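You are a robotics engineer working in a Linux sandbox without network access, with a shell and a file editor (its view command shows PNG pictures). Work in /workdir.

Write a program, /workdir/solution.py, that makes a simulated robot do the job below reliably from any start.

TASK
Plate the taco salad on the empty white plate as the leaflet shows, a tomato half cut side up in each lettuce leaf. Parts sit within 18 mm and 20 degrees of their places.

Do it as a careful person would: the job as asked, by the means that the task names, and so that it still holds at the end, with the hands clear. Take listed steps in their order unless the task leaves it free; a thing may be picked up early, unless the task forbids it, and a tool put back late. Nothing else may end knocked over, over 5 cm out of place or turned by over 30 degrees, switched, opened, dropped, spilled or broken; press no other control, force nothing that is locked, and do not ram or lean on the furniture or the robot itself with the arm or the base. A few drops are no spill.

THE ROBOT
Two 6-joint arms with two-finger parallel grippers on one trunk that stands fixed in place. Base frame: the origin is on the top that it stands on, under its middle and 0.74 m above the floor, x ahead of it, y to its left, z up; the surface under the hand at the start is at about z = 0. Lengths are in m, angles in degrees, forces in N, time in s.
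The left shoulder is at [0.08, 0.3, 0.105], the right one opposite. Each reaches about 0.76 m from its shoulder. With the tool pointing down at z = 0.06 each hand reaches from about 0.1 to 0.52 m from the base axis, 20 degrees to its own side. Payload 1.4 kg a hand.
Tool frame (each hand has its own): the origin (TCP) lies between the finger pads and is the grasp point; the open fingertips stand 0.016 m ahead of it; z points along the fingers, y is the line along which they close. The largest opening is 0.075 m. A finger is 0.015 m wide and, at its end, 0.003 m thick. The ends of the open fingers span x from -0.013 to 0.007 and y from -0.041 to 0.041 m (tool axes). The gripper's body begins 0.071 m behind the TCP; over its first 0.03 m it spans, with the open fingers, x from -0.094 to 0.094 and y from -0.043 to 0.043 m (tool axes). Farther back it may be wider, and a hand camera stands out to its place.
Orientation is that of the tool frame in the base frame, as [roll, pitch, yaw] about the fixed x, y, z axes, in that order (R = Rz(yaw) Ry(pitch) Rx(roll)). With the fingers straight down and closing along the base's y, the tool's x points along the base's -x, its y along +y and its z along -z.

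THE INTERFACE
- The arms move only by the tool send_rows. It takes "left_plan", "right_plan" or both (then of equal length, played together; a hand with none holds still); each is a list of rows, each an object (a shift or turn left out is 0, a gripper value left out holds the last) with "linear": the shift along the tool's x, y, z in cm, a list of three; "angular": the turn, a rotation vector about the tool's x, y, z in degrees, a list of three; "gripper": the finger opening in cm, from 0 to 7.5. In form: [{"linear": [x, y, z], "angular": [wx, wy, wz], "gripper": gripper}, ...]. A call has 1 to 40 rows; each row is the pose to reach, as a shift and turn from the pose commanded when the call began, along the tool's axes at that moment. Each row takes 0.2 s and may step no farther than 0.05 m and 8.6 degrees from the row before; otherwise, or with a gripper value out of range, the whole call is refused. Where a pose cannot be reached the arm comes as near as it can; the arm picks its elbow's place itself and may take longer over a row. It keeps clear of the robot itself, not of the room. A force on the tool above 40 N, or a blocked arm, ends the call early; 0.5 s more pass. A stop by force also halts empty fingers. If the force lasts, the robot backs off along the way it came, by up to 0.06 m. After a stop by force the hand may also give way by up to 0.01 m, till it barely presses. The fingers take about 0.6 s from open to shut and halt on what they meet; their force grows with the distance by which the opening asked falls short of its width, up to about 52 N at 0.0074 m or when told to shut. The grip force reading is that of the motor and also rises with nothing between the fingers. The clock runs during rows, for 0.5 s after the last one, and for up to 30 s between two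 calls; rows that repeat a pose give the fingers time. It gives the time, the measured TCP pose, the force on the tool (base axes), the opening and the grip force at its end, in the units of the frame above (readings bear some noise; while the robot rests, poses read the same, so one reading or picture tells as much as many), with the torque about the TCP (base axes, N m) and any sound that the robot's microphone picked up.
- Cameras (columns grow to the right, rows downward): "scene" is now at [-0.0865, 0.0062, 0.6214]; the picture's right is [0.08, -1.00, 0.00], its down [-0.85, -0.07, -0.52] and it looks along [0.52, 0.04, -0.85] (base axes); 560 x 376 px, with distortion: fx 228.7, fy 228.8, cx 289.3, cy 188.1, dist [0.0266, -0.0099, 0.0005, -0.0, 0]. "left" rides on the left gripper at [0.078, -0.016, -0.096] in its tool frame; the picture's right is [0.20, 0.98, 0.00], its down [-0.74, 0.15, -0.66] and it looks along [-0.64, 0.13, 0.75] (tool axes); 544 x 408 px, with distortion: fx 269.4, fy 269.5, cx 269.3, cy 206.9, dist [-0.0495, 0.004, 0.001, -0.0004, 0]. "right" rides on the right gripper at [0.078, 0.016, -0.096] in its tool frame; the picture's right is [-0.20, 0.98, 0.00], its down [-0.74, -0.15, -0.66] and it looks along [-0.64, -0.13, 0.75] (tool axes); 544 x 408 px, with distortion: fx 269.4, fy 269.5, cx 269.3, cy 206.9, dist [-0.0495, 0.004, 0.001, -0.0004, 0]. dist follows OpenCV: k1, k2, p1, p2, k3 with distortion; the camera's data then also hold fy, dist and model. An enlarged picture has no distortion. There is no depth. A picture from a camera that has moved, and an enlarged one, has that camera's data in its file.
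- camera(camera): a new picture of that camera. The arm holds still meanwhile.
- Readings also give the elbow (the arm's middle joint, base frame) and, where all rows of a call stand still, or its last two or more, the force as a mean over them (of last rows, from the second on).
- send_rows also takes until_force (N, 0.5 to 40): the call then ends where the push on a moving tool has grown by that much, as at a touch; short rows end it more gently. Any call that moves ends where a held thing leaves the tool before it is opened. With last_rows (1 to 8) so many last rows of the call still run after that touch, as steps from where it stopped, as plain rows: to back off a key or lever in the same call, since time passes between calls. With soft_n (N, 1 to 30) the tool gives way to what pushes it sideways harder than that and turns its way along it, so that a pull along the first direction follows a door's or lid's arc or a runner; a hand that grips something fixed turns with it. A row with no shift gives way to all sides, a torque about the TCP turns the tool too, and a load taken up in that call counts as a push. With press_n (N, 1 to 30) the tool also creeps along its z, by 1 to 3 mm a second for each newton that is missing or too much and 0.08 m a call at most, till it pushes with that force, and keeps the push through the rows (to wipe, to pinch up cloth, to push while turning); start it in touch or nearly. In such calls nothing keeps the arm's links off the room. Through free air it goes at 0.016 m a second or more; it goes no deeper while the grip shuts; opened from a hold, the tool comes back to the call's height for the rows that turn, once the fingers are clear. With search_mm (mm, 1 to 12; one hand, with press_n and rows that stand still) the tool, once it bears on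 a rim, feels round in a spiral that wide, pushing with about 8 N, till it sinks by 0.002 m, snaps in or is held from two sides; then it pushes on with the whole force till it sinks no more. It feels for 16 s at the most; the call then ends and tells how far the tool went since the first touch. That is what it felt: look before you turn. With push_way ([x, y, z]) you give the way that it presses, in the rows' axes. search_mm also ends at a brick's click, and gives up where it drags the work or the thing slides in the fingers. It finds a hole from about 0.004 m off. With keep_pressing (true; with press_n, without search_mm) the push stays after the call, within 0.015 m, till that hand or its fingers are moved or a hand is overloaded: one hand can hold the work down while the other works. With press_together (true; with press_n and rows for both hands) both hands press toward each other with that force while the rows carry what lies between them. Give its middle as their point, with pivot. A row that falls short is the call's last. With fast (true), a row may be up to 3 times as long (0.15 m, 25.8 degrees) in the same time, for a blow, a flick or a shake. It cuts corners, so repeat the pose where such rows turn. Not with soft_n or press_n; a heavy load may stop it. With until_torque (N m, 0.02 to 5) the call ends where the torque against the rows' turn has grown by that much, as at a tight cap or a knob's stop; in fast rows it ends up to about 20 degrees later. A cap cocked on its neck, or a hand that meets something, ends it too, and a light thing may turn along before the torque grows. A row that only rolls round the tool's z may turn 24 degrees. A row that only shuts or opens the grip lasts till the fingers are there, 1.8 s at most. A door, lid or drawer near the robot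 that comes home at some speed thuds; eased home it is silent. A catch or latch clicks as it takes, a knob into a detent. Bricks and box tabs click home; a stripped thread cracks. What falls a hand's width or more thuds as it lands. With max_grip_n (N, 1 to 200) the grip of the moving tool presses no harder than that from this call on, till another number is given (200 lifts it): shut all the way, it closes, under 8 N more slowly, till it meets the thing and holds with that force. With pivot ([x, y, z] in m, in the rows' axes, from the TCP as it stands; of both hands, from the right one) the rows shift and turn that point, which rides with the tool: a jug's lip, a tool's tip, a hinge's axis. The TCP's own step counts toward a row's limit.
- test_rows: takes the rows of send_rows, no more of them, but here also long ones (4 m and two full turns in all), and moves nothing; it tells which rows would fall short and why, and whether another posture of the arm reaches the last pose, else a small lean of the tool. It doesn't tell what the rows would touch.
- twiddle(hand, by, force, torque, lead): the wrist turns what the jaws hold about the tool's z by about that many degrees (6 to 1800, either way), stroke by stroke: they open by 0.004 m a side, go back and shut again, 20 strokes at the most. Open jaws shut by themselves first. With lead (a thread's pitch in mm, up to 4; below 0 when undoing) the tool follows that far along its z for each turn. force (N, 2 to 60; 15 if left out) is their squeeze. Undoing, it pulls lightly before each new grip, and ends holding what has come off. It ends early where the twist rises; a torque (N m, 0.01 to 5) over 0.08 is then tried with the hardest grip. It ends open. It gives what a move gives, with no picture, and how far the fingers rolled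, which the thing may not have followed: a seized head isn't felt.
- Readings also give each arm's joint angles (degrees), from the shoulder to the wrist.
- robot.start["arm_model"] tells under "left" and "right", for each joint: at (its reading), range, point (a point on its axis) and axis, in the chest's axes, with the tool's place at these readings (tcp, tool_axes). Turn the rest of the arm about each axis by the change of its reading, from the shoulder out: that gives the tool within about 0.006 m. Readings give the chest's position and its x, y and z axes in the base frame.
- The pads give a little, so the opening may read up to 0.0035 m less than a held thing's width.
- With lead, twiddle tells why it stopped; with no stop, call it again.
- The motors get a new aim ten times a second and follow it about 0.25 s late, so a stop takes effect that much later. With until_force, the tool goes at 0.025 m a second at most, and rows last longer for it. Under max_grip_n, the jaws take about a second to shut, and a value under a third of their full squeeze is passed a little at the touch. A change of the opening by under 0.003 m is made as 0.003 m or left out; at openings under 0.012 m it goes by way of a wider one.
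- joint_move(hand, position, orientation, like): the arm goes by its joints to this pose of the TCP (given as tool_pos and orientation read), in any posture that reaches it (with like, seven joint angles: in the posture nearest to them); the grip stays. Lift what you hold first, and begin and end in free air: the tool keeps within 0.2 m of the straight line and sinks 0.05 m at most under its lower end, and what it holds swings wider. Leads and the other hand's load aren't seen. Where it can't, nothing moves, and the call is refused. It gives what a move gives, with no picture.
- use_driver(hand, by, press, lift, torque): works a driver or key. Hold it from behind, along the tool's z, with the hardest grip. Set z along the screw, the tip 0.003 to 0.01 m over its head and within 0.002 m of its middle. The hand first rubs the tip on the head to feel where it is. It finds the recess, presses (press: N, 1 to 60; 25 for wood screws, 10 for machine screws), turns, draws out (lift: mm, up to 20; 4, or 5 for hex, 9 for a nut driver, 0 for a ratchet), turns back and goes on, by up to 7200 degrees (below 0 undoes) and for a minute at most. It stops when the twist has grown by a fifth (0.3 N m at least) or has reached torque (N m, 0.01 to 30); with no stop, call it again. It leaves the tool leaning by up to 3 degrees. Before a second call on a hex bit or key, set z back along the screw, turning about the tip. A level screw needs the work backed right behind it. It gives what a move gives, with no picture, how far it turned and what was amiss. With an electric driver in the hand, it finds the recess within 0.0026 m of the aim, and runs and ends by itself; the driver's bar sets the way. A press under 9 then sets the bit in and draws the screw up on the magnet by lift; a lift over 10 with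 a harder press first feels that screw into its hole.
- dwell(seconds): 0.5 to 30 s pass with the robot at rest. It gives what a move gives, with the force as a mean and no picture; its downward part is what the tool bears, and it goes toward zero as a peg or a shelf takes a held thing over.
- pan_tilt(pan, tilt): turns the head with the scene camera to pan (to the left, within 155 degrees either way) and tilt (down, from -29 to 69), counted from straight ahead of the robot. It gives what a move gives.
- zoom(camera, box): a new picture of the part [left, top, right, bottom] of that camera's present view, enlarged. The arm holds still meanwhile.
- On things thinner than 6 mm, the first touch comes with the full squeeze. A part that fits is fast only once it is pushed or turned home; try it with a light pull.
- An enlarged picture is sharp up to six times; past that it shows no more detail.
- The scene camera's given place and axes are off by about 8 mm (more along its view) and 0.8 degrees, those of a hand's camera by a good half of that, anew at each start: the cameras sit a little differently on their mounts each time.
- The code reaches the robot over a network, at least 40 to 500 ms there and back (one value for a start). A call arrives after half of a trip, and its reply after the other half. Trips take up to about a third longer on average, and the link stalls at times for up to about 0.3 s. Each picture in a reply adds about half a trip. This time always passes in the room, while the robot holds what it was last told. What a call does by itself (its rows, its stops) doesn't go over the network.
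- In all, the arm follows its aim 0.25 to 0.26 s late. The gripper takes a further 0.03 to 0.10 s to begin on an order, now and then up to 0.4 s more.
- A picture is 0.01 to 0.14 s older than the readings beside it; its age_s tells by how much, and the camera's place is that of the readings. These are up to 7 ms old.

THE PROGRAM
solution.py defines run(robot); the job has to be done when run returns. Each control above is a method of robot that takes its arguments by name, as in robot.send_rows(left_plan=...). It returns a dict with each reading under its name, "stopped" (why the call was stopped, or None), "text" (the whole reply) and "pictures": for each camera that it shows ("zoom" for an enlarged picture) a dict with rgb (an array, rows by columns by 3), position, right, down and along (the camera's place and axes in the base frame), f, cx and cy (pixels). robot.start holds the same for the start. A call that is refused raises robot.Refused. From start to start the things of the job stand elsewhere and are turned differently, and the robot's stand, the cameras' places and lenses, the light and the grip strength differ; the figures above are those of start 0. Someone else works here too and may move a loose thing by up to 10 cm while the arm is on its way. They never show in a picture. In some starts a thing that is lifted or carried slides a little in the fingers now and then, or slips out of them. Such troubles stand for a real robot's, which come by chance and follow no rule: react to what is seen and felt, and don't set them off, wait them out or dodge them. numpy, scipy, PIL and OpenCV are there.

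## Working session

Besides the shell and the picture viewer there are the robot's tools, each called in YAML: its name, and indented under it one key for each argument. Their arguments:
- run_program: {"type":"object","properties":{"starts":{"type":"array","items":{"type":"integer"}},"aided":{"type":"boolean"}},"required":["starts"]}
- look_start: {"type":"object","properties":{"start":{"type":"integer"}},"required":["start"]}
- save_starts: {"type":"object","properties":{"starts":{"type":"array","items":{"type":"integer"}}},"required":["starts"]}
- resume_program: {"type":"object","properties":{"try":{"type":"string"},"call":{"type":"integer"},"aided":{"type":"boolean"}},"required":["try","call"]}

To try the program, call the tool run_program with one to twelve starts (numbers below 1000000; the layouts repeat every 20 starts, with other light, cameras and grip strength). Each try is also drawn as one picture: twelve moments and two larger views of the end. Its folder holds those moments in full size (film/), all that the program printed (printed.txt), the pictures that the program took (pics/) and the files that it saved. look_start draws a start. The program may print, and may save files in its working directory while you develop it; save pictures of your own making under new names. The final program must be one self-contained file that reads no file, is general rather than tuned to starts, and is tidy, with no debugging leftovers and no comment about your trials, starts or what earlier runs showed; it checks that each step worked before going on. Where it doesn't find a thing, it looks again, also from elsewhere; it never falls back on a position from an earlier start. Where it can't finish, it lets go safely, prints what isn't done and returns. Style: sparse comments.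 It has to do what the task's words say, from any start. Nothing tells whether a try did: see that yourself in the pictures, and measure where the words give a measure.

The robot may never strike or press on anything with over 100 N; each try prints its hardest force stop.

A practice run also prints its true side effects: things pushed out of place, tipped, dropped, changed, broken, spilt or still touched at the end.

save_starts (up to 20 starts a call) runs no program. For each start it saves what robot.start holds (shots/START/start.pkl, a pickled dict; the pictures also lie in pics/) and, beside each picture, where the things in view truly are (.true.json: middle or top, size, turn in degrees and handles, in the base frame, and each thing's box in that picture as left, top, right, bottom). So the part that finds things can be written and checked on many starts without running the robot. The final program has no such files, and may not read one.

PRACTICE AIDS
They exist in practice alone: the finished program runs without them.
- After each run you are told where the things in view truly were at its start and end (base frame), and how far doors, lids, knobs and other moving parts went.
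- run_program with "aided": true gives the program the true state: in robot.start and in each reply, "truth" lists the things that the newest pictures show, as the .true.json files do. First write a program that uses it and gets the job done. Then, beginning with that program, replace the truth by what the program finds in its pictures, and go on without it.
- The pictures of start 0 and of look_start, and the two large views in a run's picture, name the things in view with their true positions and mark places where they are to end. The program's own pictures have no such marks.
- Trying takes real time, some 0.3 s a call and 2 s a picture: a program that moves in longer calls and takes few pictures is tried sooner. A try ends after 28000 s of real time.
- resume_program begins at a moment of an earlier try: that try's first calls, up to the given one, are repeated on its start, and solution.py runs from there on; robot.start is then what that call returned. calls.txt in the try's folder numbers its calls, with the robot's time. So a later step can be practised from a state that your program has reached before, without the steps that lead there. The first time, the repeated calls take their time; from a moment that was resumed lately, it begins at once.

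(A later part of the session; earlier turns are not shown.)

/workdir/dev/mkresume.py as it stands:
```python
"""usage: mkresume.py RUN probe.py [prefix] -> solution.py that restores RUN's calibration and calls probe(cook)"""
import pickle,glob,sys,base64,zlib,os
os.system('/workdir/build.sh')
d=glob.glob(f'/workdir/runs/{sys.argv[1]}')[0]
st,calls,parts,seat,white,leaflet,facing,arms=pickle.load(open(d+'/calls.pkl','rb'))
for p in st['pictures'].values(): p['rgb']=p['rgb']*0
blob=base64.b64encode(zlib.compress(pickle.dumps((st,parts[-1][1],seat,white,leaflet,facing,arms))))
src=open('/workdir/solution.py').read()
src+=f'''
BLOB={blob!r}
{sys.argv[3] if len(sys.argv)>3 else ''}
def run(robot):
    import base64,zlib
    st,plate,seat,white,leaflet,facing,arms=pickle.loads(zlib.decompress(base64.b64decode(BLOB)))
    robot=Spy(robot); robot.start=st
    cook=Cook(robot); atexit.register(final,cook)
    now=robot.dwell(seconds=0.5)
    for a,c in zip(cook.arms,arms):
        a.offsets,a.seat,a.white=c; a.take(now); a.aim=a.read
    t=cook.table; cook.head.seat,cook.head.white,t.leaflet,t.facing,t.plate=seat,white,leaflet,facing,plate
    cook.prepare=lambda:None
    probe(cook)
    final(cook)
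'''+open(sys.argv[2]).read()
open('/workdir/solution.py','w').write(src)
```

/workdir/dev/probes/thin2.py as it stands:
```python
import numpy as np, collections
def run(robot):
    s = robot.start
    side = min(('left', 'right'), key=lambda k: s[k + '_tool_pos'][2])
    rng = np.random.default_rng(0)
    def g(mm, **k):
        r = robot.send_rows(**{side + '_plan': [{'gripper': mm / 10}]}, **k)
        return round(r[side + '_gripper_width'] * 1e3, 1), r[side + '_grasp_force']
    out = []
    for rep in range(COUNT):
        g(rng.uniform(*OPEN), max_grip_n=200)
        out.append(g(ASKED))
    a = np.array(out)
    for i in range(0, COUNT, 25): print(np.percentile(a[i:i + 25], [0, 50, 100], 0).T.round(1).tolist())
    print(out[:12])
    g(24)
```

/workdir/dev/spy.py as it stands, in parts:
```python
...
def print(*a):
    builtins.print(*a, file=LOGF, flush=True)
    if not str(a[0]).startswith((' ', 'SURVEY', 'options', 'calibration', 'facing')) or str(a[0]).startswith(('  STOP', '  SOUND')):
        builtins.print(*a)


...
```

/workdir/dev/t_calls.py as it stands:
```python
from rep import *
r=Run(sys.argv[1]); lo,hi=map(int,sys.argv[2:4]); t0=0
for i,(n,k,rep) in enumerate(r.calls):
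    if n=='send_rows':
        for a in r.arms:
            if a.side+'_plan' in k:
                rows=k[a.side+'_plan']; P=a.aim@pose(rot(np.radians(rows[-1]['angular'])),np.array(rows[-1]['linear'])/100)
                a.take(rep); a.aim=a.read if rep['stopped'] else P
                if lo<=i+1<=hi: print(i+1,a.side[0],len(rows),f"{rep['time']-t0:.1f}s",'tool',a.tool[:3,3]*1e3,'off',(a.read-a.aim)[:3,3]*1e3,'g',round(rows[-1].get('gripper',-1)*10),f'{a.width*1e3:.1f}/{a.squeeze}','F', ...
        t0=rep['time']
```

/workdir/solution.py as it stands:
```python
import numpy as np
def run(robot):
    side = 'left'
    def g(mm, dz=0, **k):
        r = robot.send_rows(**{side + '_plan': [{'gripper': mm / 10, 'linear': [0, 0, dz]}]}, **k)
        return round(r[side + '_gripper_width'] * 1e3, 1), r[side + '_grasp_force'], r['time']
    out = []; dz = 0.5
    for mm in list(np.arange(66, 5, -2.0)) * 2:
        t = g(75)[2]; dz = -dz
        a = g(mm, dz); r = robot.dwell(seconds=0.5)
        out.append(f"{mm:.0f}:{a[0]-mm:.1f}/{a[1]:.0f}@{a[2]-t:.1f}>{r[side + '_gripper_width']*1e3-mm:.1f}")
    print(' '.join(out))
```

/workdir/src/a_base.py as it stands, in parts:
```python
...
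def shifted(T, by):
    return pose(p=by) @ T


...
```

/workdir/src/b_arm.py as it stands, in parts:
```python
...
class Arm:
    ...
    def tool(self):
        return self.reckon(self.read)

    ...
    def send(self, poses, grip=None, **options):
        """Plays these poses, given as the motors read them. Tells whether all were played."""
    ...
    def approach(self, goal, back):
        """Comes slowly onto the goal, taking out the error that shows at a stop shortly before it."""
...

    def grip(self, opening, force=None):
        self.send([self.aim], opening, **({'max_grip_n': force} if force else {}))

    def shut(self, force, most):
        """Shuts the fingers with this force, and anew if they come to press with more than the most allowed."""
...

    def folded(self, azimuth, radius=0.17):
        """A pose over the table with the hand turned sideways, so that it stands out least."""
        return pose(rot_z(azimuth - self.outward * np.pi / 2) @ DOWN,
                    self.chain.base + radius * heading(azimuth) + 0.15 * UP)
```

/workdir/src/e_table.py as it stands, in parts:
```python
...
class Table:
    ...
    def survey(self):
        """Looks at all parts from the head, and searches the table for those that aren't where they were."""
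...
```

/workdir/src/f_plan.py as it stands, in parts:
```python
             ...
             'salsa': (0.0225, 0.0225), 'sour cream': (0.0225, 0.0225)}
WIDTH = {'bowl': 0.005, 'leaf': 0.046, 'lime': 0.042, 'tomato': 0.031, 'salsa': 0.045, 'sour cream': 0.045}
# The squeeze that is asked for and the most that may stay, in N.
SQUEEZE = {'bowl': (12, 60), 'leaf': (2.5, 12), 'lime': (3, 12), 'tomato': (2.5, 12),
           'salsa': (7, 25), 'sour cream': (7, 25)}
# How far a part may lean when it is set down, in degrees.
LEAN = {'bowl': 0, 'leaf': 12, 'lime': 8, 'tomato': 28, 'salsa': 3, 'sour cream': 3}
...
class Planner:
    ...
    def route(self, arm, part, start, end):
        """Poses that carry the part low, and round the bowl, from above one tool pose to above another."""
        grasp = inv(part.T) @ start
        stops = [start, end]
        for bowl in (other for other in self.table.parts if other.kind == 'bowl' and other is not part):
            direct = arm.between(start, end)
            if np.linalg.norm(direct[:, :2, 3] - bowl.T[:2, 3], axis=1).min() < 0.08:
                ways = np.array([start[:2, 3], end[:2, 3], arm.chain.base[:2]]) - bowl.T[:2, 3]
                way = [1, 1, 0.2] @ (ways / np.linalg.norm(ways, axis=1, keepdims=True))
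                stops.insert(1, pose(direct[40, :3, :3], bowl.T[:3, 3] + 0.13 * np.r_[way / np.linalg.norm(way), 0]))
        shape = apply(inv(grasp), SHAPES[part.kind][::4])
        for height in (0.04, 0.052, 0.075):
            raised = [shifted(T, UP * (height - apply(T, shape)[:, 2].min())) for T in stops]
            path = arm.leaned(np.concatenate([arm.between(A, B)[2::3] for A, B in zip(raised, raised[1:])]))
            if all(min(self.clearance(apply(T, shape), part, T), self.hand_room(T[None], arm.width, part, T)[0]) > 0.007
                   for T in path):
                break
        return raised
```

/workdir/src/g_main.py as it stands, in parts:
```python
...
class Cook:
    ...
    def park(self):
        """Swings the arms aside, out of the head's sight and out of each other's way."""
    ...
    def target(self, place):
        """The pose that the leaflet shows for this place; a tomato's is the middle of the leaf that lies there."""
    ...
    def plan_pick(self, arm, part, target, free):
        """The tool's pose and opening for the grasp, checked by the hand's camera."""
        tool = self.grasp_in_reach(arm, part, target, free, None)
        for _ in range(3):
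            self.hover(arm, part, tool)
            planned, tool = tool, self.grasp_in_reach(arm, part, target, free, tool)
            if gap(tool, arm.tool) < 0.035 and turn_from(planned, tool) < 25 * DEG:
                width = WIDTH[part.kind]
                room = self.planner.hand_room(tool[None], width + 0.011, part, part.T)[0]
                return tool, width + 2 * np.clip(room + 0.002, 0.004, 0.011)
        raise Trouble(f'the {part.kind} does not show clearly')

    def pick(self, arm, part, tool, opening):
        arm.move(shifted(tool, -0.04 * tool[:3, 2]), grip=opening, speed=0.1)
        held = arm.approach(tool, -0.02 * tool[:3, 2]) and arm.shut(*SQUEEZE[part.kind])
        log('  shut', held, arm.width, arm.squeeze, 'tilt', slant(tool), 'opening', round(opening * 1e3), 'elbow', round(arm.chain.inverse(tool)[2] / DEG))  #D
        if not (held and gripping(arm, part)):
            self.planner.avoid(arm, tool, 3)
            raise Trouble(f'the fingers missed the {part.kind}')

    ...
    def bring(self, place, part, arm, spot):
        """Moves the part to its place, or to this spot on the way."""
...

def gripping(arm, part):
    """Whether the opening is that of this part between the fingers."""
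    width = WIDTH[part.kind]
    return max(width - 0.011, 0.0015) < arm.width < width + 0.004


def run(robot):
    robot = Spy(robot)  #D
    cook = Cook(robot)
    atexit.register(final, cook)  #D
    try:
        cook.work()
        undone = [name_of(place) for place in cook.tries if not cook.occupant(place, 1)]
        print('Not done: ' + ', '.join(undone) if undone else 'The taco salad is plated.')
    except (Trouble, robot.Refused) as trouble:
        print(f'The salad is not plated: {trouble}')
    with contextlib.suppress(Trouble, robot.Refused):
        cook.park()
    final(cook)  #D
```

resume_program:
  try: "046_start12"
  call: 49
  aided: true

```text
start 12: the program ran to its end; ended at 352 s after 186 calls; force stops 0; side effects: none; picture: runs/056_start12/film.png
truly, at the start (base frame, m): serving plate middle [0.344, 0.01, 0.012], turned -92.0 degrees; filled tortilla bowl middle [0.493, 0.336, 0.033], turned 88.0 degrees; salsa pot middle [0.311, 0.32, 0.022], turned -52.0 degrees; sour cream pot middle [0.302, 0.226, 0.022], turned 43.0 degrees; lettuce leaf middle [0.24, -0.22, 0.018], turned 163.0 degrees; vine tomato half middle [0.476, -0.385, 0.015], turned 121.0 degrees; lettuce leaf middle [0.35, -0.24, 0.018], turned -91.0 degrees; vine tomato half middle [0.405, -0.42, 0.01], turned 15.0 degrees; lettuce leaf middle [0.46, -0.207, 0.018], turned 126.0 degrees; vine tomato half middle [0.336, -0.417, 0.011], turned 8.0 degrees; lime wedge middle [0.311, -0.355, 0.019], turned -90.0 degrees; lime wedge middle [0.256, -0.355, 0.019], turned -84.0 degrees; prep board middle [0.354, 0.281, 0.004], turned -92.0 degrees; prep board middle [0.35, -0.295, 0.004], turned -90.0 degrees; checked tea towel middle [0.367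, 0.535, 0.024], its own corners [[0.404, 0.484, 0.001], [0.246, 0.552, 0.001], [0.293, 0.468, 0.001], [0.553, 0.599, 0.001]], 17% lying open; plating leaflet middle [0.625, 0.0, 0.133], turned -90.0 degrees
truly, at the end (base frame, m): serving plate middle [0.344, 0.01, 0.012], turned -92.0 degrees; filled tortilla bowl middle [0.493, 0.336, 0.033], turned 88.0 degrees; salsa pot middle [0.311, 0.32, 0.022], turned -52.0 degrees; sour cream pot middle [0.302, 0.226, 0.022], turned 43.0 degrees; lettuce leaf middle [0.24, -0.22, 0.018], turned 163.0 degrees; vine tomato half middle [0.476, -0.385, 0.015], turned 121.0 degrees; lettuce leaf middle [0.35, -0.24, 0.018], turned -91.0 degrees; vine tomato half middle [0.405, -0.42, 0.01], turned 15.0 degrees; lettuce leaf middle [0.46, -0.207, 0.018], turned 126.0 degrees; vine tomato half middle [0.336, -0.417, 0.011], turned 8.0 degrees; lime wedge middle [0.311, -0.355, 0.019], turned -90.0 degrees; lime wedge middle [0.256, -0.355, 0.019], turned -84.0 degrees; prep board middle [0.354, 0.281, 0.004], turned -92.0 degrees; checked tea towel middle [0.367, 0.535, 0.024], its own corners [[0.404, 0.484, 0.001], [0.246, 0.552, 0.001], [0.293, 0.468, 0.001], [0.553, 0.599, 0.001]], 17% lying open; plating leaflet middle [0.625, 0.0, 0.133], turned -90.0 degrees
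66:0.0/0@1.5>0.0 64:0.0/0@1.5>0.0 62:0.0/0@1.6>0.0 60:0.0/0@1.0>0.0 58:0.0/0@1.6>0.0 56:0.0/0@1.5>0.0 54:0.0/0@1.5>0.0 52:0.0/0@1.6>0.0 50:0.0/0@1.5>0.0 48:0.0/0@1.1>0.0 46:0.0/0@1.6>0.0 44:0.0/0@1.0>0.0 42:0.0/0@1.6>0.0 40:0.0/0@1.5>0.0 38:0.0/0@1.5>0.0 36:0.0/0@1.5>0.0 34:0.0/0@1.0>0.0 32:0.0/0@1.2>0.0 30:0.0/0@1.1>0.0 28:0.3/0@1.5>0.3 26:0.0/0@1.6>0.0 24:0.5/0@1.5>0.5 22:0.5/0@1.5>0.5 20:0.0/0@1.5>0.0 18:0.0/0@1.6>0.0 16:-0.2/0@1.6>-0.2 14:0.0/0@1.7>0.0 12:0.0/0@1.5>0.0 10:-0.5/0@1.6>-0.5 8:0.5/0@1.6>0.5 6:-0.5/0@1.5>-0.5 66:0.0/0@1.0>0.0 64:0.0/0@1.5>0.0 62:0.0/0@1.1>0.0 60:0.0/0@1.3>0.0 58:0.0/0@1.1>0.0 56:0.0/0@1.0>0.0 54:0.0/0@1.6>0.0 52:0.0/0@1.5>0.0 50:0.0/0@1.6>0.0 48:0.0/0@1.5>0.0 46:0.0/0@1.6>0.0 44:0.0/0@1.6>0.0 42:0.0/0@1.5>0.0 40:0.0/0@1.5>0.0 38:0.0/0@1.6>0.0 36:0.0/0@1.6>0.0 34:-0.2/0@1.6>-0.2 32:-0.2/0@1.5>-0.2 30:0.7/0@1.6>0.7 28:0.3/0@1.5>0.3 26:0.0/0@1.5>0.0 24:0.0/0@1.5>0.0 22:0.0/0@1.7>0.0 20:-0.5/0@1.1>-0.5 18:-0.3/0@1.5>-0.3 16:0.0/0@1.5>0.0 14:0.0/0@1.6>0.0 12:0.3/0@1.6>0.3 10:0.0/0@1.5>0.0 8:1.0/0@1.5>1.0 6:0.3/0@1.5>0.3
```

```bash
cd /workdir; (echo "COUNT=150; OPEN=(12.5,14); ASKED=6.3"; cat dev/probes/thin2.py) > solution.py
```

```text
(no output)
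```

resume_program:
  try: "046_start12"
  call: 55
  aided: true

```text
start 12: the program ran to its end; ended at 464 s after 301 calls; force stops 0; side effects: none; picture: runs/057_start12/film.png
truly, at the start (base frame, m): serving plate middle [0.344, 0.01, 0.012], turned -92.0 degrees; filled tortilla bowl middle [0.493, 0.336, 0.033], turned 88.0 degrees; salsa pot middle [0.311, 0.32, 0.022], turned -52.0 degrees; sour cream pot middle [0.302, 0.226, 0.022], turned 43.0 degrees; lettuce leaf middle [0.24, -0.22, 0.018], turned 163.0 degrees; vine tomato half middle [0.476, -0.385, 0.015], turned 121.0 degrees; lettuce leaf middle [0.35, -0.24, 0.018], turned -91.0 degrees; vine tomato half middle [0.405, -0.42, 0.01], turned 15.0 degrees; lettuce leaf middle [0.46, -0.207, 0.018], turned 126.0 degrees; vine tomato half middle [0.336, -0.417, 0.011], turned 8.0 degrees; lime wedge middle [0.311, -0.355, 0.019], turned -90.0 degrees; lime wedge middle [0.256, -0.355, 0.019], turned -84.0 degrees; prep board middle [0.354, 0.281, 0.004], turned -92.0 degrees; prep board middle [0.35, -0.295, 0.004], turned -90.0 degrees; checked tea towel middle [0.367, 0.535, 0.024], its own corners [[0.404, 0.484, 0.001], [0.246, 0.552, 0.001], [0.293, 0.468, 0.001], [0.553, 0.599, 0.001]], 17% lying open; plating leaflet middle [0.625, 0.0, 0.133], turned -90.0 degrees
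truly, at the end (base frame, m): serving plate middle [0.344, 0.01, 0.012], turned -92.0 degrees; filled tortilla bowl middle [0.496, 0.337, 0.033], turned 87.0 degrees; salsa pot middle [0.311, 0.32, 0.022], turned -52.0 degrees; sour cream pot middle [0.302, 0.226, 0.022], turned 43.0 degrees; lettuce leaf middle [0.24, -0.22, 0.018], turned 163.0 degrees; vine tomato half middle [0.476, -0.385, 0.015], turned 121.0 degrees; lettuce leaf middle [0.35, -0.24, 0.018], turned -91.0 degrees; vine tomato half middle [0.405, -0.42, 0.01], turned 15.0 degrees; lettuce leaf middle [0.46, -0.207, 0.018], turned 126.0 degrees; vine tomato half middle [0.336, -0.417, 0.011], turned 8.0 degrees; lime wedge middle [0.311, -0.355, 0.019], turned -90.0 degrees; lime wedge middle [0.256, -0.355, 0.019], turned -84.0 degrees; prep board middle [0.354, 0.281, 0.004], turned -92.0 degrees; checked tea towel middle [0.367, 0.535, 0.024], its own corners [[0.404, 0.484, 0.001], [0.246, 0.552, 0.001], [0.293, 0.468, 0.001], [0.553, 0.599, 0.001]], 17% lying open; plating leaflet middle [0.625, 0.0, 0.133], turned -90.0 degrees
[[5.5, 6.3, 7.3], [0.0, 0.1, 0.2]]
[[5.5, 6.3, 7.3], [0.0, 0.1, 0.1]]
[[5.5, 6.0, 7.3], [0.0, 0.1, 0.2]]
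[[5.5, 6.5, 7.3], [0.0, 0.0, 0.2]]
[[5.5, 6.5, 7.3], [0.0, 0.1, 0.2]]
[[5.5, 6.5, 7.3], [0.0, 0.0, 0.2]]
[(6.3, 0.0), (6.5, 0.1), (7.3, 0.0), (6.5, 0.1), (7.0, 0.0), (6.0, 0.1), (6.3, 0.1), (6.3, 0.1), (6.7, 0.0), (5.5, 0.0), (6.7, 0.1), (5.5, 0.1)]
```

```bash
cd /workdir; cat dev/ed.py; python - <<'EOF'
import sys; sys.path.insert(0,'/workdir/dev')
from ed import *
s=open('src/b_arm.py').read()
a=s.index("    def grip(self, opening, force=None):"); b=s.index("    def folded(")
s=s[:a]+'''    def grip(self, opening):
        self.send([self.aim], opening)

    def pinch(self, width, force):
        """Closes in the gripper's least steps till it feels a thing this wide. Longer steps overshoot and dent food."""
        if self.width > width + 0.01:
            self.grip(width + 0.0062)
        for _ in range(9):
            if self.squeeze < force and self.width > width - 0.008:
                self.grip(self.width - 0.0024)
                log('  step', self.width, self.squeeze, level=2)  #D
        return self.squeeze >= force and self.width < width + 0.004

'''+s[b:]
open('src/b_arm.py','w').write(s)
s=open('src/f_plan.py').read()
a=s.index("# The squeeze that is asked"); b=s.index("# How far a part may lean")
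s=s[:a]+'''# The least squeeze that holds each part, in N. The brittle bowl is not squeezed: its wall jams between the fingers.
SQUEEZE = {'leaf': 1.6, 'lime': 2.0, 'tomato': 1.4, 'salsa': 3.5, 'sour cream': 3.5}
'''+s[b:]
s=s.replace("WIDTH = {'bowl': 0.005,","WIDTH = {'bowl': 0.006,")
s=s.replace("""        for height in (0.04, 0.052, 0.075):""","""        for height in (0.042, 0.057, 0.08):""")
s=s.replace("""                   for T in path):
                break
        return raised""","""                   for T in shifted(path, -0.011 * UP)):
                break
        return raised""")
open('src/f_plan.py','w').write(s)
s=open('src/g_main.py').read()
s=s.replace("return tool, width + 2 * np.clip(room + 0.002, 0.004, 0.011)","return tool, width + (0.0092 if room < 0.004 else 2 * min(room + 0.002, 0.011))")
s=s.replace("""        held = arm.approach(tool, -0.02 * tool[:3, 2]) and arm.shut(*SQUEEZE[part.kind])
""","""        held = arm.approach(tool, -0.02 * tool[:3, 2]) and holding(arm, part)
""").replace("if not (held and gripping(arm, part)):","if not held:")
a=s.index("def gripping("); b=s.index("def run(robot)")
s=s[:a]+'''def holding(arm, part):
    """Closes the fingers on the part if they aren't yet. Tells whether they have it."""
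    width = WIDTH[part.kind]
    if part.kind in SQUEEZE:
        return arm.pinch(width, SQUEEZE[part.kind])
    for opening in (width + 0.007, width):
        if arm.width > opening + 0.003:
            arm.grip(opening)
    return arm.width < width + 0.004


'''+s[b:]
s=s.replace("gripping(","holding(")
open('src/g_main.py','w').write(s)
EOF
grep -n "holding(" src/g_main.py
cat > dev/probes/hook.py <<'EOF'
def probe(cook):
    t = cook.table
    cook.park(); t.survey()
    bowl = [p for p in t.parts if p.kind == 'bowl'][0]
    arm = cook.arms[0]
    home, place = bowl.T, cook.target(('bowl', None))
    for rep, w in enumerate(ASK):
        WIDTH['bowl'] = w
        bowl = [p for p in t.parts if p.kind == 'bowl'][0]
        try:
            if rep % 2 == 0: cook.bring(('bowl', None), bowl, arm, None)
            else:
                occ = cook.occupant; cook.occupant = lambda *a: None
                cook.bring(('bowl', None), bowl, arm, home); cook.occupant = occ
        except Trouble as e:
            print('trouble', e)
        cook.park(); t.survey()
EOF
python dev/mkresume.py 046_start12 dev/probes/hook.py "ASK=(0.006,0.0065,0.007,0.008,0.009,0.0055)"; grep -n "SURVEY" runs/046_start12/log.txt | head -1; sed -n 36,50p runs/046_start12/calls.txt | tr '\n' ';'
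```

```text
def sub(f,*pairs):
    f='/workdir/'+f; s=open(f).read()
    for a,b in zip(pairs[::2],pairs[1::2]):
        assert a in s,(f,a[:60]); s=s.replace(a,b)
    open(f,'w').write(s)
def cut(f,a,b,new):
    f='/workdir/'+f; s=open(f).read(); i=s.index(a); j=s.index(b,i) if b else len(s); open(f,'w').write(s[:i]+new+s[j:])
192:        held = arm.approach(tool, -0.02 * tool[:3, 2]) and holding(arm, part)
222:            if not holding(arm, part):
275:        if not arm.approach(tool, 0.014 * UP) and holding(arm, part) and arm.tool[2, 3] > tool[2, 3] + 0.006:
278:        if holding(arm, part) and arm.tool[2, 3] > tool[2, 3] + 0.012:
289:            if holding(arm, part):
346:def holding(arm, part):
3:SURVEY 48 11  worst tomato 0.9 
36 78.6 s camera;37 79.2 s zoom;38 79.8 s zoom;39 80.3 s zoom;40 80.7 s zoom;41 81.2 s zoom;42 81.7 s zoom;43 89.6 s zoom;44 90.2 s zoom;45 90.6 s zoom;46 91.1 s zoom;47 91.7 s zoom;48 92.1 s zoom;49 98.5 s send_rows;50 99.8 s dwell;
```

resume_program:
  try: "046_start12"
  call: 36
  aided: true

```text
start 12: the program ran to its end; ended at 387 s after 226 calls; force stops 0; side effects: none; picture: runs/058_start12/film.png
truly, at the start (base frame, m): serving plate middle [0.344, 0.01, 0.012], turned -92.0 degrees; filled tortilla bowl middle [0.493, 0.336, 0.033], turned 88.0 degrees; salsa pot middle [0.311, 0.32, 0.022], turned -52.0 degrees; sour cream pot middle [0.302, 0.226, 0.022], turned 43.0 degrees; lettuce leaf middle [0.24, -0.22, 0.018], turned 163.0 degrees; vine tomato half middle [0.476, -0.385, 0.015], turned 121.0 degrees; lettuce leaf middle [0.35, -0.24, 0.018], turned -91.0 degrees; vine tomato half middle [0.405, -0.42, 0.01], turned 15.0 degrees; lettuce leaf middle [0.46, -0.207, 0.018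], turned 126.0 degrees; vine tomato half middle [0.336, -0.417, 0.011], turned 8.0 degrees; lime wedge middle [0.311, -0.355, 0.019], turned -90.0 degrees; lime wedge middle [0.256, -0.355, 0.019], turned -84.0 degrees; prep board middle [0.354, 0.281, 0.004], turned -92.0 degrees; prep board middle [0.35, -0.295, 0.004], turned -90.0 degrees; checked tea towel middle [0.367, 0.535, 0.024], its own corners [[0.404, 0.484, 0.001], [0.246, 0.552, 0.001], [0.293, 0.468, 0.001], [0.553, 0.599, 0.001]], 17% lying open; plating leaflet middle [0.625, 0.0, 0.133], turned -90.0 degrees
truly, at the end (base frame, m): serving plate middle [0.344, 0.01, 0.012], turned -92.0 degrees; filled tortilla bowl middle [0.507, 0.339, 0.031], turned 84.0 degrees; salsa pot middle [0.311, 0.32, 0.022], turned -52.0 degrees; sour cream pot middle [0.302, 0.226, 0.022], turned 43.0 degrees; lettuce leaf middle [0.24, -0.22, 0.018], turned 163.0 degrees; vine tomato half middle [0.476, -0.385, 0.015], turned 121.0 degrees; lettuce leaf middle [0.35, -0.24, 0.018], turned -91.0 degrees; vine tomato half middle [0.405, -0.42, 0.01], turned 15.0 degrees; lettuce leaf middle [0.46, -0.207, 0.018], turned 126.0 degrees; vine tomato half middle [0.336, -0.417, 0.011], turned 8.0 degrees; lime wedge middle [0.311, -0.355, 0.019], turned -90.0 degrees; lime wedge middle [0.256, -0.355, 0.019], turned -84.0 degrees; checked tea towel middle [0.367, 0.535, 0.024], its own corners [[0.404, 0.484, 0.001], [0.246, 0.552, 0.001], [0.293, 0.468, 0.001], [0.553, 0.599, 0.001]], 17% lying open
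FINAL tries {('bowl', None): 1.8} cpu 23
SCORE bow367/174t8 lea218/36 lea312/-32 lea156/-76 tom397 tom489 tom326 sou256 sal278 lim448/-115 lim283/115
```

```bash
cd /workdir; r=$(ls runs | tail -1); echo $r; grep -v "^SURVEY\|rim\|miss" runs/$r/log.txt | sed -e 's/  */ /g' -e 's/\[ /[/g' | cut -c1-150; cd dev; python t_calls.py $r 14 36
```

```text
058_start12
 hover bowl True (0.32 0.95) shift [16.8 6. -2.6] z -0.0 tilt 13 | err [9.4 -6.3 0.3] yaw -0 ttilt 12 z 0.033
 shut True 0.0063 0.0 tilt 14 opening 28 elbow 79
 in hand 1.5 [-0.2 -1.1 -0.3] [-4.6 16.1 -2. ] 0.0063 | err [-154.3 -334.3 53. ] yaw 4 ttilt 11 z 0.033
 set down 0.4 tilt 14 lean 0 off [0. -0. 0.] elbow 60
 put (1.68 0.98) [-0.2 -0.7 0. ] yaw 0 tilt 0 | err [-153.4 -335.6 0. ] yaw 3 ttilt 11 z 0.033
 lost bowl [343.6 1.4 33. ] (1.67 1.00)
 hover bowl True (0.46 0.97) shift [2.3 -2.2 0.6] z 3.0 tilt 11 | err [-5.7 -14.3 2.7] yaw -0 ttilt 11 z 0.033
 shut True 0.007 0.0 tilt 3 opening 28 elbow 85
 in hand 0.91 [17.3 3.5 10.8] [-5.8 6.4 -2. ] 0.007 | err [-13.2 -29.3 31.9] yaw 3 ttilt 10 z 0.032
 set down 0.4 tilt 10 lean 13 off [0. 0. -0.] elbow 89
 put (0.47 0.85) [3.7 1.9 -5.5] yaw -4 tilt 0 | err [-9.8 -11.4 -1.6] yaw -4 ttilt 10 z 0.032
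 hover bowl True (0.30 0.99) shift [-0.3 3. -3.4] z -0.0 tilt 11 | err [-9.5 -9.9 0.4] yaw -0 ttilt 10 z 0.032
 shut True 0.0077 0.0 tilt 12 opening 29 elbow 82
 in hand 1.49 [-0.2 0.6 0. ] [-5. 16. -2.6] 0.0077 | err [-154.9 -335.1 52.4] yaw 5 ttilt 10 z 0.032
 set down 0.4 tilt 14 lean 0 off [-0. -0. 0.] elbow 61
 put (1.66 0.99) [0.4 -2.1 0. ] yaw 0 tilt 0 | err [-154.8 -338. 1. ] yaw 4 ttilt 10 z 0.032
 lost bowl [344.2 0. 33. ] (1.67 1.00)
 hover bowl True (0.35 0.97) shift [-1.6 -1.5 -3.5] z -0.7 tilt 10 | err [-9.1 -14.8 -0.4] yaw 1 ttilt 10 z 0.032
 shut True 0.0075 0.1 tilt 2 opening 30 elbow 87
 in hand 0.92 [17.8 1.4 10.5] [-4.9 7.1 -1.8] 0.0075 | err [-12.1 -31.3 32.6] yaw 2 ttilt 10 z 0.032
 set down 0.4 tilt 10 lean 13 off [0. 0. -0.] elbow 87
 put (0.49 0.77) [7.7 0.8 -5.3] yaw -3 tilt 0 | err [-6.8 -13.4 -1.4] yaw -3 ttilt 10 z 0.032
 hover bowl True (0.32 0.98) shift [1.3 1.6 -3.1] z 0.2 tilt 10 | err [-7.2 -12.2 0.4] yaw -0 ttilt 10 z 0.032
 shut True 0.0085 0.2 tilt 12 opening 31 elbow 82
 in hand 1.38 [0.2 1.1 0.4] [-5.8 16.4 -2.3] 0.0085 | err [-156.5 -335.1 53.5] yaw 5 ttilt 9 z 0.032
 set down 0.4 tilt 14 lean 0 off [-0. -0. 0.] elbow 61
 put (1.74 1.00) [1.7 -1.6 0. ] yaw 0 tilt 0 | err [-155.6 -337.5 1. ] yaw 5 ttilt 9 z 0.032
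 lost bowl [345.4 0.5 33. ] (1.67 1.00)
 hover bowl True (0.45 0.96) shift [0.8 -3.2 0.6] z 3.1 tilt 10 | err [-6.6 -15.7 3.2] yaw -0 ttilt 9 z 0.032
 shut True 0.006 0.1 tilt 2 opening 27 elbow 86
 in hand 0.96 [17.1 -0.8 10. ] [-6.3 5.8 -1.7] 0.006 | err [-13.8 -30.5 34.1] yaw 3 ttilt 9 z 0.032
 set down 0.4 tilt 10 lean 13 off [0. 0. 0.] elbow 91
 put (0.52 0.78) [12. 2.9 -5.2] yaw -5 tilt 0 | err [-9.5 -12.3 -0.3] yaw -2 ttilt 8 z 0.031
FINAL tries {('bowl', None): 1.8} cpu 23
SCORE bow367/174t8 lea218/36 lea312/-32 lea156/-76 tom397 tom489 tom326 sou256 sal278 lim448/-115 lim283/115
17 l 17 17.1s tool [445.6 304.2 133.1] off [-316.8  412.7   47.2] g -10 75.0/0.1 F [-3.8, -0.2, -2.4] 
20 l 6 4.0s tool [465.7 302.2 110.1] off [-315.3  421.6   48.4] g 28 28.3/0.0 F [-0.3, 0.4, -0.1] 
21 l 4 1.7s tool [464.5 303.5  91.1] off [-315.3  418.3   48.9] g -10 28.3/0.0 F [0.5, -0.4, 0.3] 
23 l 5 3.1s tool [464.7 310.   69.9] off [-315.3  419.8   50.1] g -10 28.3/0.0 F [-0.3, -0.1, 0.5] 
24 l 1 1.3s tool [464.5 310.1  69.4] off [-315.5  419.9   49.6] g 13 13.2/0.0 F [-0.2, -0.9, 0.3] 
25 l 1 1.2s tool [463.3 309.9  68.8] off [-316.7  419.6   49. ] g 6 6.3/0.0 F [-1.5, 0.0, -1.2] 
26 l 29 6.6s tool [389.6  27.1 112.7] off [-224.7  382.4   43.6] g -10 6.3/0.0 F [2.1, -1.9, 1.4] 
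29 l 5 3.8s tool [385.9  23.2 113.4] off [-223.6  380.    41.7] g -10 6.3/0.0 F [0.4, -0.8, -0.8] 
30 l 5 1.8s tool [385.   22.5  78.8] off [-223.5  379.5   45.3] g -10 6.3/0.0 F [0.7, 0.4, -0.5] 
32 l 5 3.2s tool [386.3  21.3  59.2] off [-222.6  379.4   44.1] g -10 6.3/0.1 F [-2.9, 2.5, -1.4] 
33 l 1 1.2s tool [386.9  21.4  59.3] off [-222.1  379.5   44.2] g 16 16.3/0.1 F [1.4, -0.8, 0.3] 
34 l 8 2.4s tool [387.6  26.9 108.1] off [-225.9  379.7   40.5] g -10 16.3/0.1 F [0.1, 0.1, -0.7] 
35 l 5 1.8s tool [386.1  26.4 133.8] off [-226.4  378.6   41.6] g 75 75.0/0.0 F [-2.0, 1.3, -1.0] 
```

```bash
cd /workdir; ls; cat build.sh; wc -l src/*; ls runs | tail -20
```

```text
__pycache__
build.sh
dev
pics
runs
shots
solution.py
src
start0
#!/bin/sh
cd /workdir
if [ "$1" = final ]; then cat src/*.py | grep -v '#D$' > solution.py; else cat src/*.py dev/spy.py > solution.py; fi
python -m py_compile solution.py
  210 src/a_base.py
  232 src/b_arm.py
  238 src/c_vision.py
  155 src/d_calib.py
  213 src/e_table.py
  192 src/f_plan.py
  369 src/g_main.py
 1609 total
044_start7
045_start7
046_start12
046_start13
046_start17
046_start19
046_start34
046_start7
047_start7
048_start14
049_start14
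050_start14
051_start14
052_start14
053_start12
054_start12
055_start12
056_start12
057_start12
058_start12
```

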